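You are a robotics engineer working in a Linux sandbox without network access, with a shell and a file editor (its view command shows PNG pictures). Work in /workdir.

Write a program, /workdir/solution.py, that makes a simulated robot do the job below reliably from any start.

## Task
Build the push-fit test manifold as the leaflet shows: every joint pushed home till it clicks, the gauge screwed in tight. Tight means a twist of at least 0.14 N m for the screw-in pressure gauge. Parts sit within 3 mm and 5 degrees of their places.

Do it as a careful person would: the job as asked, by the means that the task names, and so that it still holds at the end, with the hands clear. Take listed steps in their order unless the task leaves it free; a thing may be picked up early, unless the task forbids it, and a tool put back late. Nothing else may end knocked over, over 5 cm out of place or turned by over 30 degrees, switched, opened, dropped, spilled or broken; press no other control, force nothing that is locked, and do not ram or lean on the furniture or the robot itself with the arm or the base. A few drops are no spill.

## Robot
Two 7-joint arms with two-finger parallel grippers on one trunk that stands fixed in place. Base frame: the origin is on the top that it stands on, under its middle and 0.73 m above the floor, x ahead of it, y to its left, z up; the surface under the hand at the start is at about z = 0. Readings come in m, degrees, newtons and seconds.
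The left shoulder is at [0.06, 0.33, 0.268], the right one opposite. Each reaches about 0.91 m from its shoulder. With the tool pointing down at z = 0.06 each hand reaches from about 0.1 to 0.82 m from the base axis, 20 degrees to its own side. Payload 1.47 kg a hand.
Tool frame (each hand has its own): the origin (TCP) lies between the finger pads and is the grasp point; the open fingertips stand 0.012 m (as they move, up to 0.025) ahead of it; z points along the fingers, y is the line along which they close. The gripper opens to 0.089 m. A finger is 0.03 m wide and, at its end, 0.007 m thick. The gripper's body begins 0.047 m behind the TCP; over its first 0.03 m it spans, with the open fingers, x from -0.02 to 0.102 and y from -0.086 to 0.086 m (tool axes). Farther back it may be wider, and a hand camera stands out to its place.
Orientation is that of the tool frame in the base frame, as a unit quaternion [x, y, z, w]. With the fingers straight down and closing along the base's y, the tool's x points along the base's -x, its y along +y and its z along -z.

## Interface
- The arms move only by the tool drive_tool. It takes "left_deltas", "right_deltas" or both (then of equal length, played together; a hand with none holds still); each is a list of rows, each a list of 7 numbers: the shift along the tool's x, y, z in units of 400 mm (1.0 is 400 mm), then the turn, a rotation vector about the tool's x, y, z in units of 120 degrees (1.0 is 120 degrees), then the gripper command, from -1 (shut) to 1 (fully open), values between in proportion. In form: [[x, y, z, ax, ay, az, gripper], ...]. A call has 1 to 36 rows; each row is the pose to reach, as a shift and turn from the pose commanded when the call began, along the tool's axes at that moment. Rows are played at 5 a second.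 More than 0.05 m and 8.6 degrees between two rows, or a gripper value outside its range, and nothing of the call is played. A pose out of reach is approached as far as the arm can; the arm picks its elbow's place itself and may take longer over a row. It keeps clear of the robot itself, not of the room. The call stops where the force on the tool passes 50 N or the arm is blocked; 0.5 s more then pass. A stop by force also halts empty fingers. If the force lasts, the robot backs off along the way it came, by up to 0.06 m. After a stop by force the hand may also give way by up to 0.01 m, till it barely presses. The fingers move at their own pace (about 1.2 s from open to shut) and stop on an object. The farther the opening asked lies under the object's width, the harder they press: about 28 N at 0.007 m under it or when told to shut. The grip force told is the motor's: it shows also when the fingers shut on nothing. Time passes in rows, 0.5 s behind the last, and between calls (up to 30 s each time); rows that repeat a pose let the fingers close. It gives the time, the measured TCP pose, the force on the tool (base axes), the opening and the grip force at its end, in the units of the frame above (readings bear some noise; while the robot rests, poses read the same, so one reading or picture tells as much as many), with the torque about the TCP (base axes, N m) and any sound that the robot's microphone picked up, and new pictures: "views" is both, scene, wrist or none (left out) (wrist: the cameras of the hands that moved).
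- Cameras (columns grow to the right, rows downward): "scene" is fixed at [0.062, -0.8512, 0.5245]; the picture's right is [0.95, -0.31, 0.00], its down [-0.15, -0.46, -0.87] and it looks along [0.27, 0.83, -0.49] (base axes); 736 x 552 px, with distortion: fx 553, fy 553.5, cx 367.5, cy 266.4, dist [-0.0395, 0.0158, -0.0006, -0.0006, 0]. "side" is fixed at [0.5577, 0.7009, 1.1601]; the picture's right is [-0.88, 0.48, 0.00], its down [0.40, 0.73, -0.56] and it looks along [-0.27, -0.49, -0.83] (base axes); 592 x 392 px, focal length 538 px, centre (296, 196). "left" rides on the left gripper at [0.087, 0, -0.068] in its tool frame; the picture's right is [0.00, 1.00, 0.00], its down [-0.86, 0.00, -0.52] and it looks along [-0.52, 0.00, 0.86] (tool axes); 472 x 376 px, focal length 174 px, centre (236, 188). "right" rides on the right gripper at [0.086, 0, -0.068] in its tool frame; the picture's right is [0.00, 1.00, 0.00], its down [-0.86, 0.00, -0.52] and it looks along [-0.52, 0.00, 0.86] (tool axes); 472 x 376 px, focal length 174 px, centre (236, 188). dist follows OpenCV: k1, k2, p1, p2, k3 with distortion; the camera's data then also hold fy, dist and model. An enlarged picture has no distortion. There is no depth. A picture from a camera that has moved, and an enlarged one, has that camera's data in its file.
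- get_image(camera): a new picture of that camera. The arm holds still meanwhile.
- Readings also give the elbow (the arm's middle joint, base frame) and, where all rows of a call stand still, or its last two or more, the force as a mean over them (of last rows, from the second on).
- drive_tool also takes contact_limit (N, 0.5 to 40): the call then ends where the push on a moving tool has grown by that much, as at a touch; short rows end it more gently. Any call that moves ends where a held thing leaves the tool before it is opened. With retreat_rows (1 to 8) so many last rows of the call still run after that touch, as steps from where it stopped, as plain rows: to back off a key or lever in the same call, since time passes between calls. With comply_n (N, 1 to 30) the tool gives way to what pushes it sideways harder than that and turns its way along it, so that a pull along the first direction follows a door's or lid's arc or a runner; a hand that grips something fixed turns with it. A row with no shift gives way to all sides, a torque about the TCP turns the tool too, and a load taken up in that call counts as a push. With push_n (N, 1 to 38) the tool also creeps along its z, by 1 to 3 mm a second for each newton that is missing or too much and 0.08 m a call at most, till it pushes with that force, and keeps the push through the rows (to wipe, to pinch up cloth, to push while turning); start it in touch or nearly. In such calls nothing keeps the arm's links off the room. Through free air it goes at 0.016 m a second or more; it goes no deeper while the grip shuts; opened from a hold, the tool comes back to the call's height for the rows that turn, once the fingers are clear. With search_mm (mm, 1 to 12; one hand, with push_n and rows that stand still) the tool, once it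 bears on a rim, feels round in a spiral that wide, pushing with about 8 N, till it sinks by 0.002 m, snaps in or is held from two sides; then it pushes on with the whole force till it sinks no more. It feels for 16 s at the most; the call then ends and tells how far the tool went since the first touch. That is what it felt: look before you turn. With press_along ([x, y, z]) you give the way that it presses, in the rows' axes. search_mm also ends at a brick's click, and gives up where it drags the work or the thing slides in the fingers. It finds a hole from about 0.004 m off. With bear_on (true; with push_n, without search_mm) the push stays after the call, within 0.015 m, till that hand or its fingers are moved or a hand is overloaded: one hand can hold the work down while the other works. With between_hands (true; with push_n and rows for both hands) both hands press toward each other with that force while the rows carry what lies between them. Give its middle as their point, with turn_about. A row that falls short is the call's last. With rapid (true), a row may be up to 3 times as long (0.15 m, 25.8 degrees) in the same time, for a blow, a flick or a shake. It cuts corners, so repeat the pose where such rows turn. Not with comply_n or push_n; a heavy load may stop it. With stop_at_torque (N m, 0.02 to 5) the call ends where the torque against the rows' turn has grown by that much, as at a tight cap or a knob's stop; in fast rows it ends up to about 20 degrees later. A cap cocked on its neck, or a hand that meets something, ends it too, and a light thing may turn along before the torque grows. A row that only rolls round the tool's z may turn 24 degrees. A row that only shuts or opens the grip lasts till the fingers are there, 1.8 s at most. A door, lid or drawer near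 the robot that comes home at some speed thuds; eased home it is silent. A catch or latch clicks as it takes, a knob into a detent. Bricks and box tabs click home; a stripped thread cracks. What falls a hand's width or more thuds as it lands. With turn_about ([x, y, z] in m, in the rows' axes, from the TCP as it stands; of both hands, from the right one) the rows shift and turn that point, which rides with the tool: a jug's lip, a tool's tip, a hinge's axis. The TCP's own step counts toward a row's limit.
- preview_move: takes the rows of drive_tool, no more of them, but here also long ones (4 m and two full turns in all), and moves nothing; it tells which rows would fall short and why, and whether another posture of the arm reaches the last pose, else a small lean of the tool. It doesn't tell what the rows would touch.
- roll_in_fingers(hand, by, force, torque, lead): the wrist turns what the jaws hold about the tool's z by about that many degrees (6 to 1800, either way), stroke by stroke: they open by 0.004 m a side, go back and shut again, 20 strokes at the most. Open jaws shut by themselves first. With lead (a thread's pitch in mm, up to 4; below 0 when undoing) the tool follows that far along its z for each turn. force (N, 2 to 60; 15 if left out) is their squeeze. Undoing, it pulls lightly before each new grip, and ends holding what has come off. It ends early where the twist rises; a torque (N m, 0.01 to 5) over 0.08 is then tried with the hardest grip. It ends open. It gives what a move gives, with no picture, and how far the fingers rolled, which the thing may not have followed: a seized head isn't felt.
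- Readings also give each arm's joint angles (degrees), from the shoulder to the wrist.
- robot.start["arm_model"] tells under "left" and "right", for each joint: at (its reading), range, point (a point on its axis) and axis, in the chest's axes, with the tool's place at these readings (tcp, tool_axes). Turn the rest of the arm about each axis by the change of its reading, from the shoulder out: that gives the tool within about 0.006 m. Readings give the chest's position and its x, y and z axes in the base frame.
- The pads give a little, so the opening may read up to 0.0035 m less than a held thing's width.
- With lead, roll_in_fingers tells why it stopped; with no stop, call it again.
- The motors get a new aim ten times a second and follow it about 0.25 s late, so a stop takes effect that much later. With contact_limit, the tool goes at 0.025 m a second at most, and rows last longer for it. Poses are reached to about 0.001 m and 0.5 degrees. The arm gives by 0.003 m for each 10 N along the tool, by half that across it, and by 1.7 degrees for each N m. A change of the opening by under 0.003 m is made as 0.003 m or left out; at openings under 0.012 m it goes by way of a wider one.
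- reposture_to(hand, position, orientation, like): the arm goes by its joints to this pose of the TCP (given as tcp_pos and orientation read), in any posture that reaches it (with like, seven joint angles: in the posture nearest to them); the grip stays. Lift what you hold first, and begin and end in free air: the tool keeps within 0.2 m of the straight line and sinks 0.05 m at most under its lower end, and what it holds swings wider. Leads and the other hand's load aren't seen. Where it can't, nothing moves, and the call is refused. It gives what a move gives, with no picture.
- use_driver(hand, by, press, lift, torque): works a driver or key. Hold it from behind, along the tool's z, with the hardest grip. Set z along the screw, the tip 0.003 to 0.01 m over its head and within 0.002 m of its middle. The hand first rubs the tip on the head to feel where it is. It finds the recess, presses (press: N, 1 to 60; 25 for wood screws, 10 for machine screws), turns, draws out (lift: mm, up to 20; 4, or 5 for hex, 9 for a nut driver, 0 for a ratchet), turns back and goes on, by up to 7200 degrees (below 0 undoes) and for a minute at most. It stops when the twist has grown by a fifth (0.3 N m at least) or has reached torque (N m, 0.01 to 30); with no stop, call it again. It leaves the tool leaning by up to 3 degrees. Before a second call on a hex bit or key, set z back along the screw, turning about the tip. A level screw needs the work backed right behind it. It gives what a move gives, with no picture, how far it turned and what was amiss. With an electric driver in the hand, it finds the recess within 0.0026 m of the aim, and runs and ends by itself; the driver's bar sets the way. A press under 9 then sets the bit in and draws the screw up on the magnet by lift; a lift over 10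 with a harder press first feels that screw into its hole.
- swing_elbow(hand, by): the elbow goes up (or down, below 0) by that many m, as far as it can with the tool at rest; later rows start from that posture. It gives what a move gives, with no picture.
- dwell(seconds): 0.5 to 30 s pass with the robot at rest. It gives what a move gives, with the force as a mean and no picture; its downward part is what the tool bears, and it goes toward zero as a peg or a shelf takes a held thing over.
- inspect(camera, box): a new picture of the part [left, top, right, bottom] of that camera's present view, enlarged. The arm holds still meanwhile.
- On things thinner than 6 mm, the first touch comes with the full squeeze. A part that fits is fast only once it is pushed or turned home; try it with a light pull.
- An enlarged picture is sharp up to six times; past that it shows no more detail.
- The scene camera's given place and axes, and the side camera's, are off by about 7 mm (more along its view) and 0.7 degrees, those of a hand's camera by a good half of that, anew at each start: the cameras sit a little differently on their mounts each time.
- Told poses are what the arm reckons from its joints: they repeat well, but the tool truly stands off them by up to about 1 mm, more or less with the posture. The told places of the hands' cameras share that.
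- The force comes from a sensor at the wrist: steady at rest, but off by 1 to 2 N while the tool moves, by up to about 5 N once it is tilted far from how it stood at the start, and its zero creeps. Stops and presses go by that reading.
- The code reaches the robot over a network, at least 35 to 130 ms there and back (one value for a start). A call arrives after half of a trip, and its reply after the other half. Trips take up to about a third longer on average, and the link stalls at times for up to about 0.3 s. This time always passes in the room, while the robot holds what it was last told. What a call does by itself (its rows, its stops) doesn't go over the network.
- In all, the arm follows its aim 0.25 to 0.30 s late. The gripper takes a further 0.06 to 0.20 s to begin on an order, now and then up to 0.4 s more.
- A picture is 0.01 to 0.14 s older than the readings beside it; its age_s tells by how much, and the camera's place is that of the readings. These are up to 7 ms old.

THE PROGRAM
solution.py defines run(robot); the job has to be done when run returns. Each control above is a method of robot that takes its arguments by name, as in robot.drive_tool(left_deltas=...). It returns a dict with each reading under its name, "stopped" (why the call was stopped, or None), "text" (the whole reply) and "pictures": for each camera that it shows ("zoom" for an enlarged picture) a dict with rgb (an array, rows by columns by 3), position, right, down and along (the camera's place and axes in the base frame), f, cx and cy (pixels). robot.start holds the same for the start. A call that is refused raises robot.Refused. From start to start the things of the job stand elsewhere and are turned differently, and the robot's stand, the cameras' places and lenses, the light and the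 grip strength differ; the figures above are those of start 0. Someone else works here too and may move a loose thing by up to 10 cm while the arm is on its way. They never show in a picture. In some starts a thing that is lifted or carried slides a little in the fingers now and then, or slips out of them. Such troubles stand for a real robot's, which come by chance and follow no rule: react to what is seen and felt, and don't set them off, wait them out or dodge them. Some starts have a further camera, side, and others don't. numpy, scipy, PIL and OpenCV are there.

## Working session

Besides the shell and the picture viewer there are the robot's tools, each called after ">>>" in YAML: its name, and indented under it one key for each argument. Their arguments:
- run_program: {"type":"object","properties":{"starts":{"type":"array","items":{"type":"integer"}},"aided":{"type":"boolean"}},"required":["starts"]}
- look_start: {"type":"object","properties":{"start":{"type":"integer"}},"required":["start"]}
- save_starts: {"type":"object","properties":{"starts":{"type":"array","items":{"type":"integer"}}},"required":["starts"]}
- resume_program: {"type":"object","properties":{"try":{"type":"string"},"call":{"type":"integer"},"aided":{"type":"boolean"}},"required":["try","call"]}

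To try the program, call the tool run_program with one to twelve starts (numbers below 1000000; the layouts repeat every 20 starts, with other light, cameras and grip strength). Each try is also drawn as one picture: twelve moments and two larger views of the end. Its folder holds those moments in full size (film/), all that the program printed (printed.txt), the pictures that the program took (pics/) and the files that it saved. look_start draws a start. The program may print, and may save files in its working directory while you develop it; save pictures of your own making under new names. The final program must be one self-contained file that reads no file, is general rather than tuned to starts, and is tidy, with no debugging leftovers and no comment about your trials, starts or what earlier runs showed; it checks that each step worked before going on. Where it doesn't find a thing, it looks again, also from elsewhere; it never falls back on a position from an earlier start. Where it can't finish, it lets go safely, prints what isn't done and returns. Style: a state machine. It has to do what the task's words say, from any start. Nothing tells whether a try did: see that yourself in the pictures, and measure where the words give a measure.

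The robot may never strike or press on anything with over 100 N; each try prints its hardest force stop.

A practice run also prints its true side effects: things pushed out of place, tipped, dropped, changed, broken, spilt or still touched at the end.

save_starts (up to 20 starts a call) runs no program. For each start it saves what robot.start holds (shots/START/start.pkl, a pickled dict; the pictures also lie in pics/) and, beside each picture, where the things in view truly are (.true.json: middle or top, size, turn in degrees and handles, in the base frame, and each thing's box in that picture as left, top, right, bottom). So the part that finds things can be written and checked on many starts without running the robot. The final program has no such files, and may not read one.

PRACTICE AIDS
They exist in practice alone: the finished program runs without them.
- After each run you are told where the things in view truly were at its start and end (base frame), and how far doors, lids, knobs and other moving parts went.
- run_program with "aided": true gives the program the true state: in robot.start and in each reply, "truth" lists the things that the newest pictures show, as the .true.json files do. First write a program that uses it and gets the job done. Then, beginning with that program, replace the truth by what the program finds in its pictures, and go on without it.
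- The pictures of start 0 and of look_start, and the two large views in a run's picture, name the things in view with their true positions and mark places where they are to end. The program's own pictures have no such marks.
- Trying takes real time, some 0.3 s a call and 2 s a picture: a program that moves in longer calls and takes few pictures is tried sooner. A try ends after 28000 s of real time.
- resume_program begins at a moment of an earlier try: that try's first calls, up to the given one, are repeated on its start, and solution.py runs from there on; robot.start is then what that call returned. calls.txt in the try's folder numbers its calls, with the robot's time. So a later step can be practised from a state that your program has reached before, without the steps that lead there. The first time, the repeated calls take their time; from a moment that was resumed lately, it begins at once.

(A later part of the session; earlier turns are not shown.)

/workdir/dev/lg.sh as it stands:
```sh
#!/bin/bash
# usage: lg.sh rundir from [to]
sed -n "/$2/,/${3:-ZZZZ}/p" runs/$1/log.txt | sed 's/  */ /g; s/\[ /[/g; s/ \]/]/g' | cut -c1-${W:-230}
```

```bash
cd /workdir && W=175 dev/lg.sh 025_start69 '== approach shut' '== give' | grep -v "in_tool\|repos\|^[0-9]* drive . 1 t.*0\.[0-9] $" | sed -E 's/T \[[^]]*\]//' | head -90
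```

```text
== approach shut-off valve call 294
 fit 73 shut-off valve support 0.76 moved [0.5 -0.1 0.3] [-0.7 -1.7 -0.1] at [502.5 -167.1 13.8] lean 90.6
 resemblance 0.57 approach
 fit 74 shut-off valve support 0.76 moved [0.8 -0.4 0.4] [-5.7 -7.6 -0.6] at [502.5 -167.1 13.8] lean 90.6
 resemblance 0.57 approach
== grip shut-off valve call 300 pitch -45 [-17. 0. 15.] cost 2.04 right
301 drive r 5 t 572.1 [492.8 -178.1 64.8] F [-0.1 0.2 0.4]  w 0.0468 0.0 
 fit 75 shut-off valve support 0.73 moved [0.1 -0.1 -0.3] [2.7 3.8 -0.] at [502.6 -167.2 13.4] lean 90.2
 fit 75 shut-off valve support 0.76 moved [0.1 -0.1 -0.3] [2.7 3.8 -0.] at [502.6 -167.2 13.4] lean 90.2
 resemblance 0.36 grip
304 drive r 10 {'contact_limit': 6} t 576.2 [493.9 -178.8 29.7] F [-0.2 0.4 0.4]  w 0.0468 0.1 
305 drive r 1 t 577.6 [493.9 -178.8 29.8] F [0. 0.2 0.6]  w 0.0259 28.4 
306 drive r 6 t 579.5 [493.4 -179.2 64.4] F [-0.2 0.1 -0.3]  w 0.0259 27.9 
307 drive r 4 t 581.0 [465.5 -215.7 110.4] F [0.1 0. -0.1]  w 0.0259 27.9 
 fit 76 shut-off valve support 0.50 moved [0.5 -0.6 -0.2] [2.7 3.7 0.] at [474.8 -204.7 93.9] lean 89.9
 fit 77 shut-off valve support 0.51 moved [0.3 -0.6 -1.5] [14.7 19.8 0.] at [474.5 -204.7 92.5] lean 88.7
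== carry shut-off valve call 308
312 drive r 1 t 587.6 [331.5 90.5 156.] F [0. 0.6 0.]  w 0.0259 27.7 
 fit 78 shut-off valve support 0.47 moved [0.1 0.5 -0.6] [0.1 0.4 7.2] at [315.6 95.4 141.] lean 0.6
 fit 79 shut-off valve support 0.42 moved [-2. 0.1 -4.3] [2.8 8.2 21.7] at [313.5 95.1 137.4] lean 8.7
== align shut-off valve call 315
 fit 80 shut-off valve support 0.46 moved [-1.6 0.3 -0.] [-0.2 -0.3 -0.9] at [314. 95.7 141.] lean 0.4
 fit 80 blue pipe support 0.71 moved [-1.8 -0.1 -0.] [0. 0. 0.] at [313.6 94.7 52.] lean 0.0
 fit 80 shut-off valve support 0.57 moved [-1.6 0.3 -0.] [-0.2 -0.3 -0.9] at [314. 95.7 141.] lean 0.4
 fit 80 blue pipe support 0.81 moved [-1.8 -0.1 -0.] [0. 0. 0.] at [313.6 94.7 52.] lean 0.0
318 drive r 2 t 594.2 [330.9 89.7 150.] F [-0.3 0.4 0.]  w 0.0259 27.8 
 end-mouth [-0. 0.4 7.9] aimed [0. 0. 8.] lean 0.3
 fit 81 shut-off valve support 0.46 moved [-5.7 1.6 0.2] [0.8 2.3 16.2] at [307.9 96.7 135.1] lean 2.4
 fit 81 blue pipe support 0.74 moved [-0.8 -0.3 0.1] [0. 0. 0.] at [314.6 94.5 52.1] lean 0.0
 fit 81 shut-off valve support 0.54 moved [-5.7 1.6 0.2] [0.8 2.3 16.2] at [307.9 96.7 135.1] lean 2.4
 fit 81 blue pipe support 0.79 moved [-0.8 -0.3 0.1] [0. 0. 0.] at [314.6 94.5 52.1] lean 0.0
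321 drive r 2 t 596.3 [337.4 88. 147.5] F [-0.2 0.5 0.4]  w 0.0259 27.9 
 end-mouth [0.4 0.2 4.5] aimed [0. -0. 4.] lean 0.1
 fit 82 shut-off valve support 0.42 moved [-4. 1.2 0.3] [-0. 0.1 9.5] at [310.9 95.9 131.9] lean 0.2
 fit 82 blue pipe support 0.73 moved [-1.2 -0. 0.2] [0. 0. 0.] at [314.1 94.8 52.2] lean 0.0
 fit 82 shut-off valve support 0.35 moved [-4. 1.2 0.3] [-0. 0.1 9.5] at [310.9 95.9 131.9] lean 0.2
 fit 82 blue pipe support 0.79 moved [-1.2 -0. 0.2] [0. 0. 0.] at [314.1 94.8 52.2] lean 0.0
324 drive r 2 t 598.1 [340.8 87. 146.1] F [-0.2 0.4 0.2]  w 0.0259 27.8 
 end-mouth [0.2 0.2 3.3] aimed [0. -0. 4.] lean 0.2
 fit 83 shut-off valve support 0.41 moved [-4.9 1.4 0.6] [0.9 2.7 4.3] at [309.4 96.4 131.1] lean 2.9
 fit 83 blue pipe support 0.75 moved [0.4 -0.7 0.5] [0. 0. 0.] at [315.7 94.1 52.5] lean 0.0
 fit 83 shut-off valve support 0.41 moved [-4.9 1.4 0.6] [0.9 2.7 4.3] at [309.4 96.4 131.1] lean 2.9
 fit 83 blue pipe support 0.83 moved [0.4 -0.7 0.5] [0. 0. 0.] at [315.7 94.1 52.5] lean 0.0
327 drive r 2 t 600.1 [346.7 85.2 148.6] F [-0.2 0.4 0.1]  w 0.0259 27.9 
 end-mouth [0.4 0.3 4.4] aimed [0. 0. 4.] lean 0.0
== seat shut-off valve call 327
328 drive r 2 t 601.2 [346.9 85.1 147.5] F [-0.2 0.4 0.4]  w 0.0259 28.4 
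 end-mouth [0.6 0.2 3.3] aimed [0. 0. 3.] lean 0.0
329 drive r 13 {'contact_limit': 9} t 603.8 [346.9 85.3 144.4] F [-0.3 0.1 1.4]  w 0.0259 27.7 stopped in row 9 (right hand): the force on the tool changed
 end-mouth [0.4 0.3 0.4] aimed [0. 0. -9.] lean 0.4
330 drive r 2 t 604.9 [347.8 84.6 147.1] F [-0.1 0.3 0.2]  w 0.0259 27.3 
 end-mouth [1.6 -0.2 2.7] aimed [1.5 0. 3.] lean 0.4
331 drive r 13 {'contact_limit': 9} t 607.2 [347.6 84.6 144.6] F [-0.5 -0.1 1.4]  w 0.0259 28.0 stopped in row 9 (right hand): the force on the tool change
 end-mouth [1.4 -0.2 0.2] aimed [1.5 0. -9.] lean 0.4
332 drive r 2 t 608.3 [346.4 86.4 146.8] F [-0.2 0.4 0.2]  w 0.0259 27.9 
 end-mouth [0. 1.4 2.7] aimed [0.7 1.3 3.] lean 0.1
333 drive r 13 {'contact_limit': 9} t 610.7 [346.9 86.4 144.4] F [-0.4 0. 1.4]  w 0.0259 27.6 stopped in row 9 (right hand): the force on the tool changed 
 end-mouth [0.4 1.3 0.4] aimed [0.7 1.3 -9.] lean 0.5
334 drive r 2 t 611.8 [345. 85.7 147.1] F [-0.3 0.5 0.2]  w 0.0259 28.1 
 end-mouth [-1.2 0.8 2.6] aimed [-0.7 1.3 3.] lean 0.5
335 drive r 13 {'contact_limit': 9} t 614.1 [345.4 86. 145.] F [-0.5 -0.1 1.4]  w 0.0259 27.4 stopped in row 9 (right hand): the force on the tool changed 
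 end-mouth [-0.8 1.1 0.6] aimed [-0.7 1.3 -9.] lean 0.4
336 drive r 2 t 615.2 [344.6 85. 146.6] F [-0.2 0.4 0.3]  w 0.0259 27.5 
 end-mouth [-1.7 0.2 2.4] aimed [-1.5 0. 3.] lean 0.0
337 drive r 13 {'contact_limit': 9} t 617.5 [344.6 85. 144.6] F [-0.3 0.4 1.6]  w 0.0259 27.6 stopped in row 8 (right hand): the force on the tool changed b
 end-mouth [-1.8 0.1 0.5] aimed [-1.5 0. -9.] lean 0.1
338 drive r 2 t 618.6 [345.3 83.3 146.5] F [-0.2 0.4 0.3]  w 0.0259 27.8 
 end-mouth [-1. -1.6 2.3] aimed [-0.7 -1.3 3.] lean 0.1
339 drive r 13 {'contact_limit': 9} t 620.9 [345.4 83.7 144.9] F [-0.5 0.1 1.5]  w 0.0259 27.3 stopped in row 8 (right hand): the force on the tool changed
 end-mouth [-0.9 -1.2 0.6] aimed [-0.7 -1.3 -9.] lean 0.2
340 drive r 2 t 622.0 [347.4 83.2 146.6] F [-0.3 0.7 0.1]  w 0.0259 27.9 
 end-mouth [1. -1.7 2.5] aimed [0.7 -1.3 3.] lean 0.1
341 drive r 13 {'contact_limit': 9} t 624.3 [347.7 83.3 144.3] F [-0.6 0.1 1.1]  w 0.0259 27.9 stopped in row 8 (right hand): the force on the tool changed
 end-mouth [1.2 -1.7 0.4] aimed [0.7 -1.3 -9.] lean 0.5
!! setback the shut-off valve does not go in
== recover shut-off valve call 341
342 drive r 2 t 625.4 [347. 83.3 156.6] F [0. 0.6 0.2]  w 0.0259 28.1 
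343 drive r 1 t 626.3 [330.4 90.1 156.5] F [-0.2 0.7 -0.1]  w 0.0259 27.6 
 fit 84 shut-off valve support 0.43 moved [0.6 0. 0.] [-0.8 -0. -6.8] at [298.8 99.7 142.8] lean 4.8
 fit 85 shut-off valve support 0.48 moved [10.2 -3. -4.7] [0.2 -0.1 0.6] at [308.4 96.7 138.1] lean 4.9
== carry shut-off valve call 345
350 drive r 1 t 637.9 [285.1 87.5 158.2] F [-0.4 0.2 -0.1]  w 0.0259 28.1 
 fit 86 shut-off valve support 0.39 moved [-0.1 -1.2 -0.1] [-0.1 -0. -0.5] at [315.5 93.6 141.4] lean 0.2
 fit 87 shut-off valve support 0.47 moved [-9.1 -3. 0.5] [-0. -0.7 -47.3] at [306.5 91.7 142.1] lean 0.5
354 drive r 1 t 644.9 [336.4 88.9 157.7] F [-0.1 0.3 0.2]  w 0.0259 28.1 
 fit 88 shut-off valve support 0.50 moved [0.1 -0.3 0.3] [0.1 0.2 -3.6] at [315.7 94.5 141.8] lean 0.2
 fit 89 shut-off valve support 0.52 moved [4.4 -0.5 -3.3] [2.6 9.9 -25.7] at [320. 94.3 138.1] lean 10.1
== align shut-off valve call 357
 fit 90 shut-off valve support 0.49 moved [-5.5 1.6 0.1] [0.6 2.7 -4.8] at [310.2 96.1 141.8] lean 2.9
 fit 90 blue pipe support 0.74 moved [-0.3 -0.1 0.1] [0. 0. 0.] at [315. 94.7 52.1] lean 0.0
```

```bash
cd /workdir && ls src dev && wc -l src/*.py && cat src/10_geometry.py src/20_shapes.py
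```

```text
dev:
build.py
c2.py
ed.py
fake.py
fm.py
hooks.py
layouts.pkl
lg.sh
lib.py
ov.py
poses.pkl
replay.py
samples.pkl
seatlog.py
t10.py
t11.py
t12.py
t13.py
t14.py
t15.py
t16.py
t17.py
t18.py
t19.py
t20.py
t21.py
t22.py
t23.py
t24.py
t25.py
t26.py
t27.py
t28.py
t29.py
t3.py
t4.py
t5.py
t6.py
t7.py
t8.py
t9.py
t_arm.py
t_v1.py
t_v2.py
viz.py
x_data.py
x_find.py
x_keep.py
x_leaf.py
x_ref.py
x_run.py
x_screw.py
x_survey.py
x_turn.py

src:
10_geometry.py
20_shapes.py
30_arm.py
40_vision.py
50_bench.py
60_hand.py
70_planner.py
80_job.py
    84 src/10_geometry.py
   167 src/20_shapes.py
   213 src/30_arm.py
   352 src/40_vision.py
   197 src/50_bench.py
   263 src/60_hand.py
   364 src/70_planner.py
   484 src/80_job.py
  2124 total
import itertools
from contextlib import suppress
from dataclasses import dataclass, field, replace

import cv2
import numpy as np
from scipy.sparse.csgraph import dijkstra
from scipy.spatial.transform import Rotation

MM = 0.001
UP = np.array([0.0, 0.0, 1.0])


class Setback(Exception):
    """A step did not come out as it should; the job takes stock and tries again."""


class NoWay(Setback):
    """The planner found no clear way, or the robot refused the one that it found."""


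# ---------------------------------------------------------------------------
# Poses are 4 x 4 matrices; lengths are in metres unless a name says otherwise.
# ---------------------------------------------------------------------------

def frame(origin=(0, 0, 0), axes=None):
    pose = np.eye(4)
    pose[:3, 3] = origin
    if axes is not None:
        pose[:3, :3] = axes
    return pose


def shift(x=0.0, y=0.0, z=0.0):
    return frame((x, y, z))


def turn(axis, degrees):
    return frame(axes=Rotation.from_euler(axis, degrees, degrees=True).as_matrix())


def nudge(vector):
    """The pose for a shift (first three) and a rotation vector in radians (last three)."""
    return frame(vector[:3], cv2.Rodrigues(np.array(vector[3:], float))[0])


def inverse(pose):
    return frame(-pose[:3, 3] @ pose[:3, :3], pose[:3, :3].T)


def carry(pose, points):
    return np.asarray(points) @ pose[:3, :3].T + pose[:3, 3]


def unit(vector):
    return vector / np.maximum(np.linalg.norm(vector, axis=-1, keepdims=True), 1e-12)


def rotation_vector(pose):
    """In degrees."""
    return Rotation.from_matrix(pose[:3, :3]).as_rotvec(degrees=True)


def bearing(vector):
    return np.degrees(np.arctan2(vector[1], vector[0]))


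def wrapped(degrees):
    return (degrees + 180.0) % 360.0 - 180.0


def rolled_like(pose, other):
    """The pose, rolled about its own z to come as close as it can to the other."""
    return pose @ turn('z', -bearing(other[:3, :2].T @ pose[:3, 0]))


def lean(pose):
    """Degrees between the pose's z and straight up."""
    return np.degrees(np.arccos(np.clip(pose[2, 2], -1, 1)))


def tool_pose(position, yaw=0.0, pitch=0.0):
    """Fingers down. At yaw 0 the camera is on the robot's side; pitch leans the fingertips to it."""
    return shift(*position) @ turn('z', yaw) @ turn('y', 180 + pitch)


# ---------------------------------------------------------------------------
# What the kit looks like. A shape is a set of coloured convex pieces for the
# cameras and a few coarse solids for keeping clear. Sizes are given in mm.
# ---------------------------------------------------------------------------

@dataclass
class Piece:
    corners: np.ndarray
    colour: str
    layer: int = 2      # lower layers are painted first, whatever their distance
    coaxial: bool = False


@dataclass
class Solid:
    pose: np.ndarray
    half: np.ndarray
    round: bool         # a cylinder along z, else a box
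    bulge: float = 0.0  # it is thicker by this all round

    def moved(self, pose):
        return replace(self, pose=pose @ self.pose)


def lathe(colour, *profile, sides=36, at=np.eye(4), layer=2):
    """A convex turned piece along z; the profile is a series of (height, radius)."""
    angles = np.arange(sides) * 2 * np.pi / sides
    rings = [np.c_[r * np.cos(angles), r * np.sin(angles), np.full(sides, z)] for z, r in profile]
    return Piece(carry(at, np.vstack(rings) * MM), colour, layer, sides > 6 and np.allclose(at[:2, 2:], 0))


def hexagon(colour, bottom, top, radius):
    return lathe(colour, (bottom, radius), (top, radius), sides=6, at=turn('z', 30))


def block(colour, xs, ys, zs, at=np.eye(4), layer=2):
    return Piece(carry(at, np.array(list(itertools.product(xs, ys, zs))) * MM), colour, layer)


def cylinder(radius, bottom, top, at=np.eye(4)):
    return Solid(at @ shift(z=(bottom + top) / 2 * MM), np.array([radius, 1e3, (top - bottom) / 2]) * MM, True)


def box(xs, ys, zs, at=np.eye(4)):
    spans = np.array([xs, ys, zs]) * MM
    return Solid(at @ shift(*spans.mean(1)), np.abs(spans[:, 1] - spans[:, 0]) / 2, False)


def spot(x, y, z=0.0):
    return shift(x * MM, y * MM, z * MM)


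@dataclass(eq=False)
class Body:
    """A thing of the kit. A part's origin is the middle of the end that goes down, z its axis."""
    name: str
    pieces: list
    solids: list
    length: float = 0.0
    radius: float = 0.0
    grips: tuple = ()   # where the fingers may hold it: (from, to) along z, half the width, its middle's x
    pose: np.ndarray = None
    sunk: float = 0.0   # how much of its lower end is out of sight in a hole
    front: int = 0      # bodies with a higher number are painted over those with a lower one

    def point(self, height):
        return carry(self.pose, [0, 0, height])

    def middle(self):
        return self.point(self.length / 2)

    def placed_solids(self):
        return [solid.moved(self.pose) for solid in self.solids]


def socket_pieces(at=np.eye(4), collet='grey'):
    """The collet and ribbed nut of a push-fit socket whose mouth is at z = 0, facing down."""
    return [lathe('black', (-0.05, 7.9), at=at),
            lathe(collet, (0, 11), (3, 11), at=at),
            lathe('white', (3, 12.3), (4.2, 13.4), (16, 13.4), (18, 11.7), at=at)]


def make_pipe(colour, length, tape):
    pieces = [lathe('copper', (0, 7.5), (tape[0], 7.5)),
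              lathe(colour, (tape[0], 7.6), (tape[1], 7.6)),
              lathe('copper', (tape[1], 7.5), (length, 7.5)),
              lathe('bore', (length + 0.05, 6.7)), lathe('bore', (-0.05, 6.7))]
    return Body(colour + ' pipe', pieces, [cylinder(7.5, 0, length)], length * MM, 7.5 * MM, ((0, length, 7.5, 0),))


def make_parts():
    lever_side, nut = spot(0, 0, 37) @ turn('y', 90), (4, 16, 13.3, 0)
    parts = [
        make_pipe('red', 130, (94, 106)),
        make_pipe('blue', 75, (39, 51)),
        make_pipe('green', 100, (64, 76)),
        make_pipe('yellow', 60, (24, 36)),
        Body('gauge fitting',
             socket_pieces() + [lathe('white', (18, 11.7), (27, 11.7)),
                                hexagon('white', 27, 41, 13.6),
                                lathe('brass', (41.05, 8)), lathe('hidden', (41.1, 6.6))],
             [cylinder(13.5, 0, 41)], 41 * MM, 13.4 * MM, (nut, (27, 41, 12.9, 0))),
        Body('gauge',
             [lathe('brass', (0, 6.5), (12, 6.5)), lathe('brass', (12, 8), (20, 8)),
              lathe('black', (20, 24.5), (38, 24.5)), lathe('chrome', (38, 25), (43, 25)),
              lathe('white', (43.05, 22))],
             [cylinder(8, 0, 20), cylinder(25, 20, 43)], 43 * MM, 25 * MM, ((20, 43, 25, 0),)),
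        Body('relief valve',
             socket_pieces() + [lathe('white', (18, 11.7), (26, 11.7)),
                                lathe('brass', (26, 11.2), (35, 11.2)),
                                lathe('brass', (35, 9), (58, 9)),
                                lathe('red', (58, 9.5), (59, 10.4), (66, 10.4), (68, 8.5))],
             [cylinder(13.4, 0, 36), cylinder(10.5, 36, 68)], 68 * MM, 13.4 * MM, (nut, (56, 68, 10.3, 0))),
        Body('shut-off valve',
             socket_pieces() + socket_pieces(spot(0, 0, 74) @ turn('x', 180))
             + [lathe('white', (18, 11.7), (21, 11.7)), lathe('white', (53, 11.7), (56, 11.7)),
                lathe('white', (21, 11.6), (23, 12.9), (51, 12.9), (53, 11.6)),
                lathe('white', (12, 6.5), (18.8, 6.5), at=lever_side),
                block('blue', (18.8, 23.5), (-5, 5), (29.5, 66.5))],
             [cylinder(13.4, 0, 74), box((12, 24), (-5.5, 5.5), (29.5, 66.5))], 74 * MM, 13.4 * MM,
             (nut, (58, 70, 13.3, 0), (30, 51, 18.3, 5.4))),
        Body('stop end',
             socket_pieces() + [lathe('white', (18, 11.7), (26, 11.7), (28.5, 10.6), (31, 9.2))],
             [cylinder(13.4, 0, 31)], 31 * MM, 13.4 * MM, (nut,))]
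    return {part.name: part for part in parts}


TEES = {'green': -95, 'red': 0, 'blue': 95}     # mm along the manifold's y; its dots lie toward -x
TEE_TOP = 72
BOARD_TOP = 5
PEGS = ((-45, 80), (-45, 0), (45, 80), (0, -80))
CUP = (45, 0)
RACK_HOLES = ((-40, -30), (-40, 30), (40, -30), (40, 30))
RACK_TOP, RACK_FLOOR = 22, 5


def make_fixtures():
    header = spot(0, 0, 36) @ turn('x', -90)
    pieces = [block('white', (-44, 44), (-184, 184), (0, 20), layer=0),
              lathe('copper', (-178, 7.5), (160, 7.5), at=header, layer=1),
              lathe('brass', (160, 10), (178, 10), at=header), lathe('brass', (178, 4), (198, 4), at=header)]
    solids = [box((-44, 44), (-184, 184), (0, 20)), cylinder(14, -180, 185, header), cylinder(5, 185, 210, header)]
    for colour, y in TEES.items():
        pieces += [lathe(colour, (20, 7), at=spot(-31, y), layer=1),
                   lathe('white', (y - 33, 13), (y + 33, 13), at=header, layer=1.5)]
        pieces += socket_pieces(spot(0, y, TEE_TOP) @ turn('x', 180), colour)
        solids.append(cylinder(13.5, 20, TEE_TOP, spot(0, y)))
    manifold = Body('manifold', pieces, solids)

    board = Body('board',
                 [block('wood', (-75, 75), (-110, 110), (0, BOARD_TOP), layer=0),
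                  lathe('wood', (5, 13.5), (14, 13.5), at=spot(*CUP)), lathe('bore', (14.05, 7), at=spot(*CUP))],
                 [box((-75, 75), (-110, 110), (-20, BOARD_TOP)), cylinder(13.5, 0, 15, spot(*CUP))]
                 + [cylinder(6.5, 0, 16, spot(*peg)) for peg in PEGS])

    rack_box = (-70, 70), (-60, 60), (0, RACK_TOP)
    holes = [lathe('bore', (RACK_TOP, 8.3), at=spot(*hole), layer=1) for hole in RACK_HOLES]
    rack = Body('rack', [block('wood', *rack_box, layer=0)] + holes, [box(*rack_box)])

    sheet = turn('y', 27)
    leaflet = Body('leaflet', [block('white', (0, 1), (-210, 210), (0, 110), at=sheet),
                               block('hidden', (0, 1), (-210, 210), (110, 297), at=sheet)],
                   [box((-2, 60), (-213, 213), (0, 302), sheet), box((60, 200), (-213, 213), (0, 110)),
                    box((110, 200), (-213, 213), (0, 270))])
    return {body.name: body for body in (manifold, board, rack, leaflet)}
```

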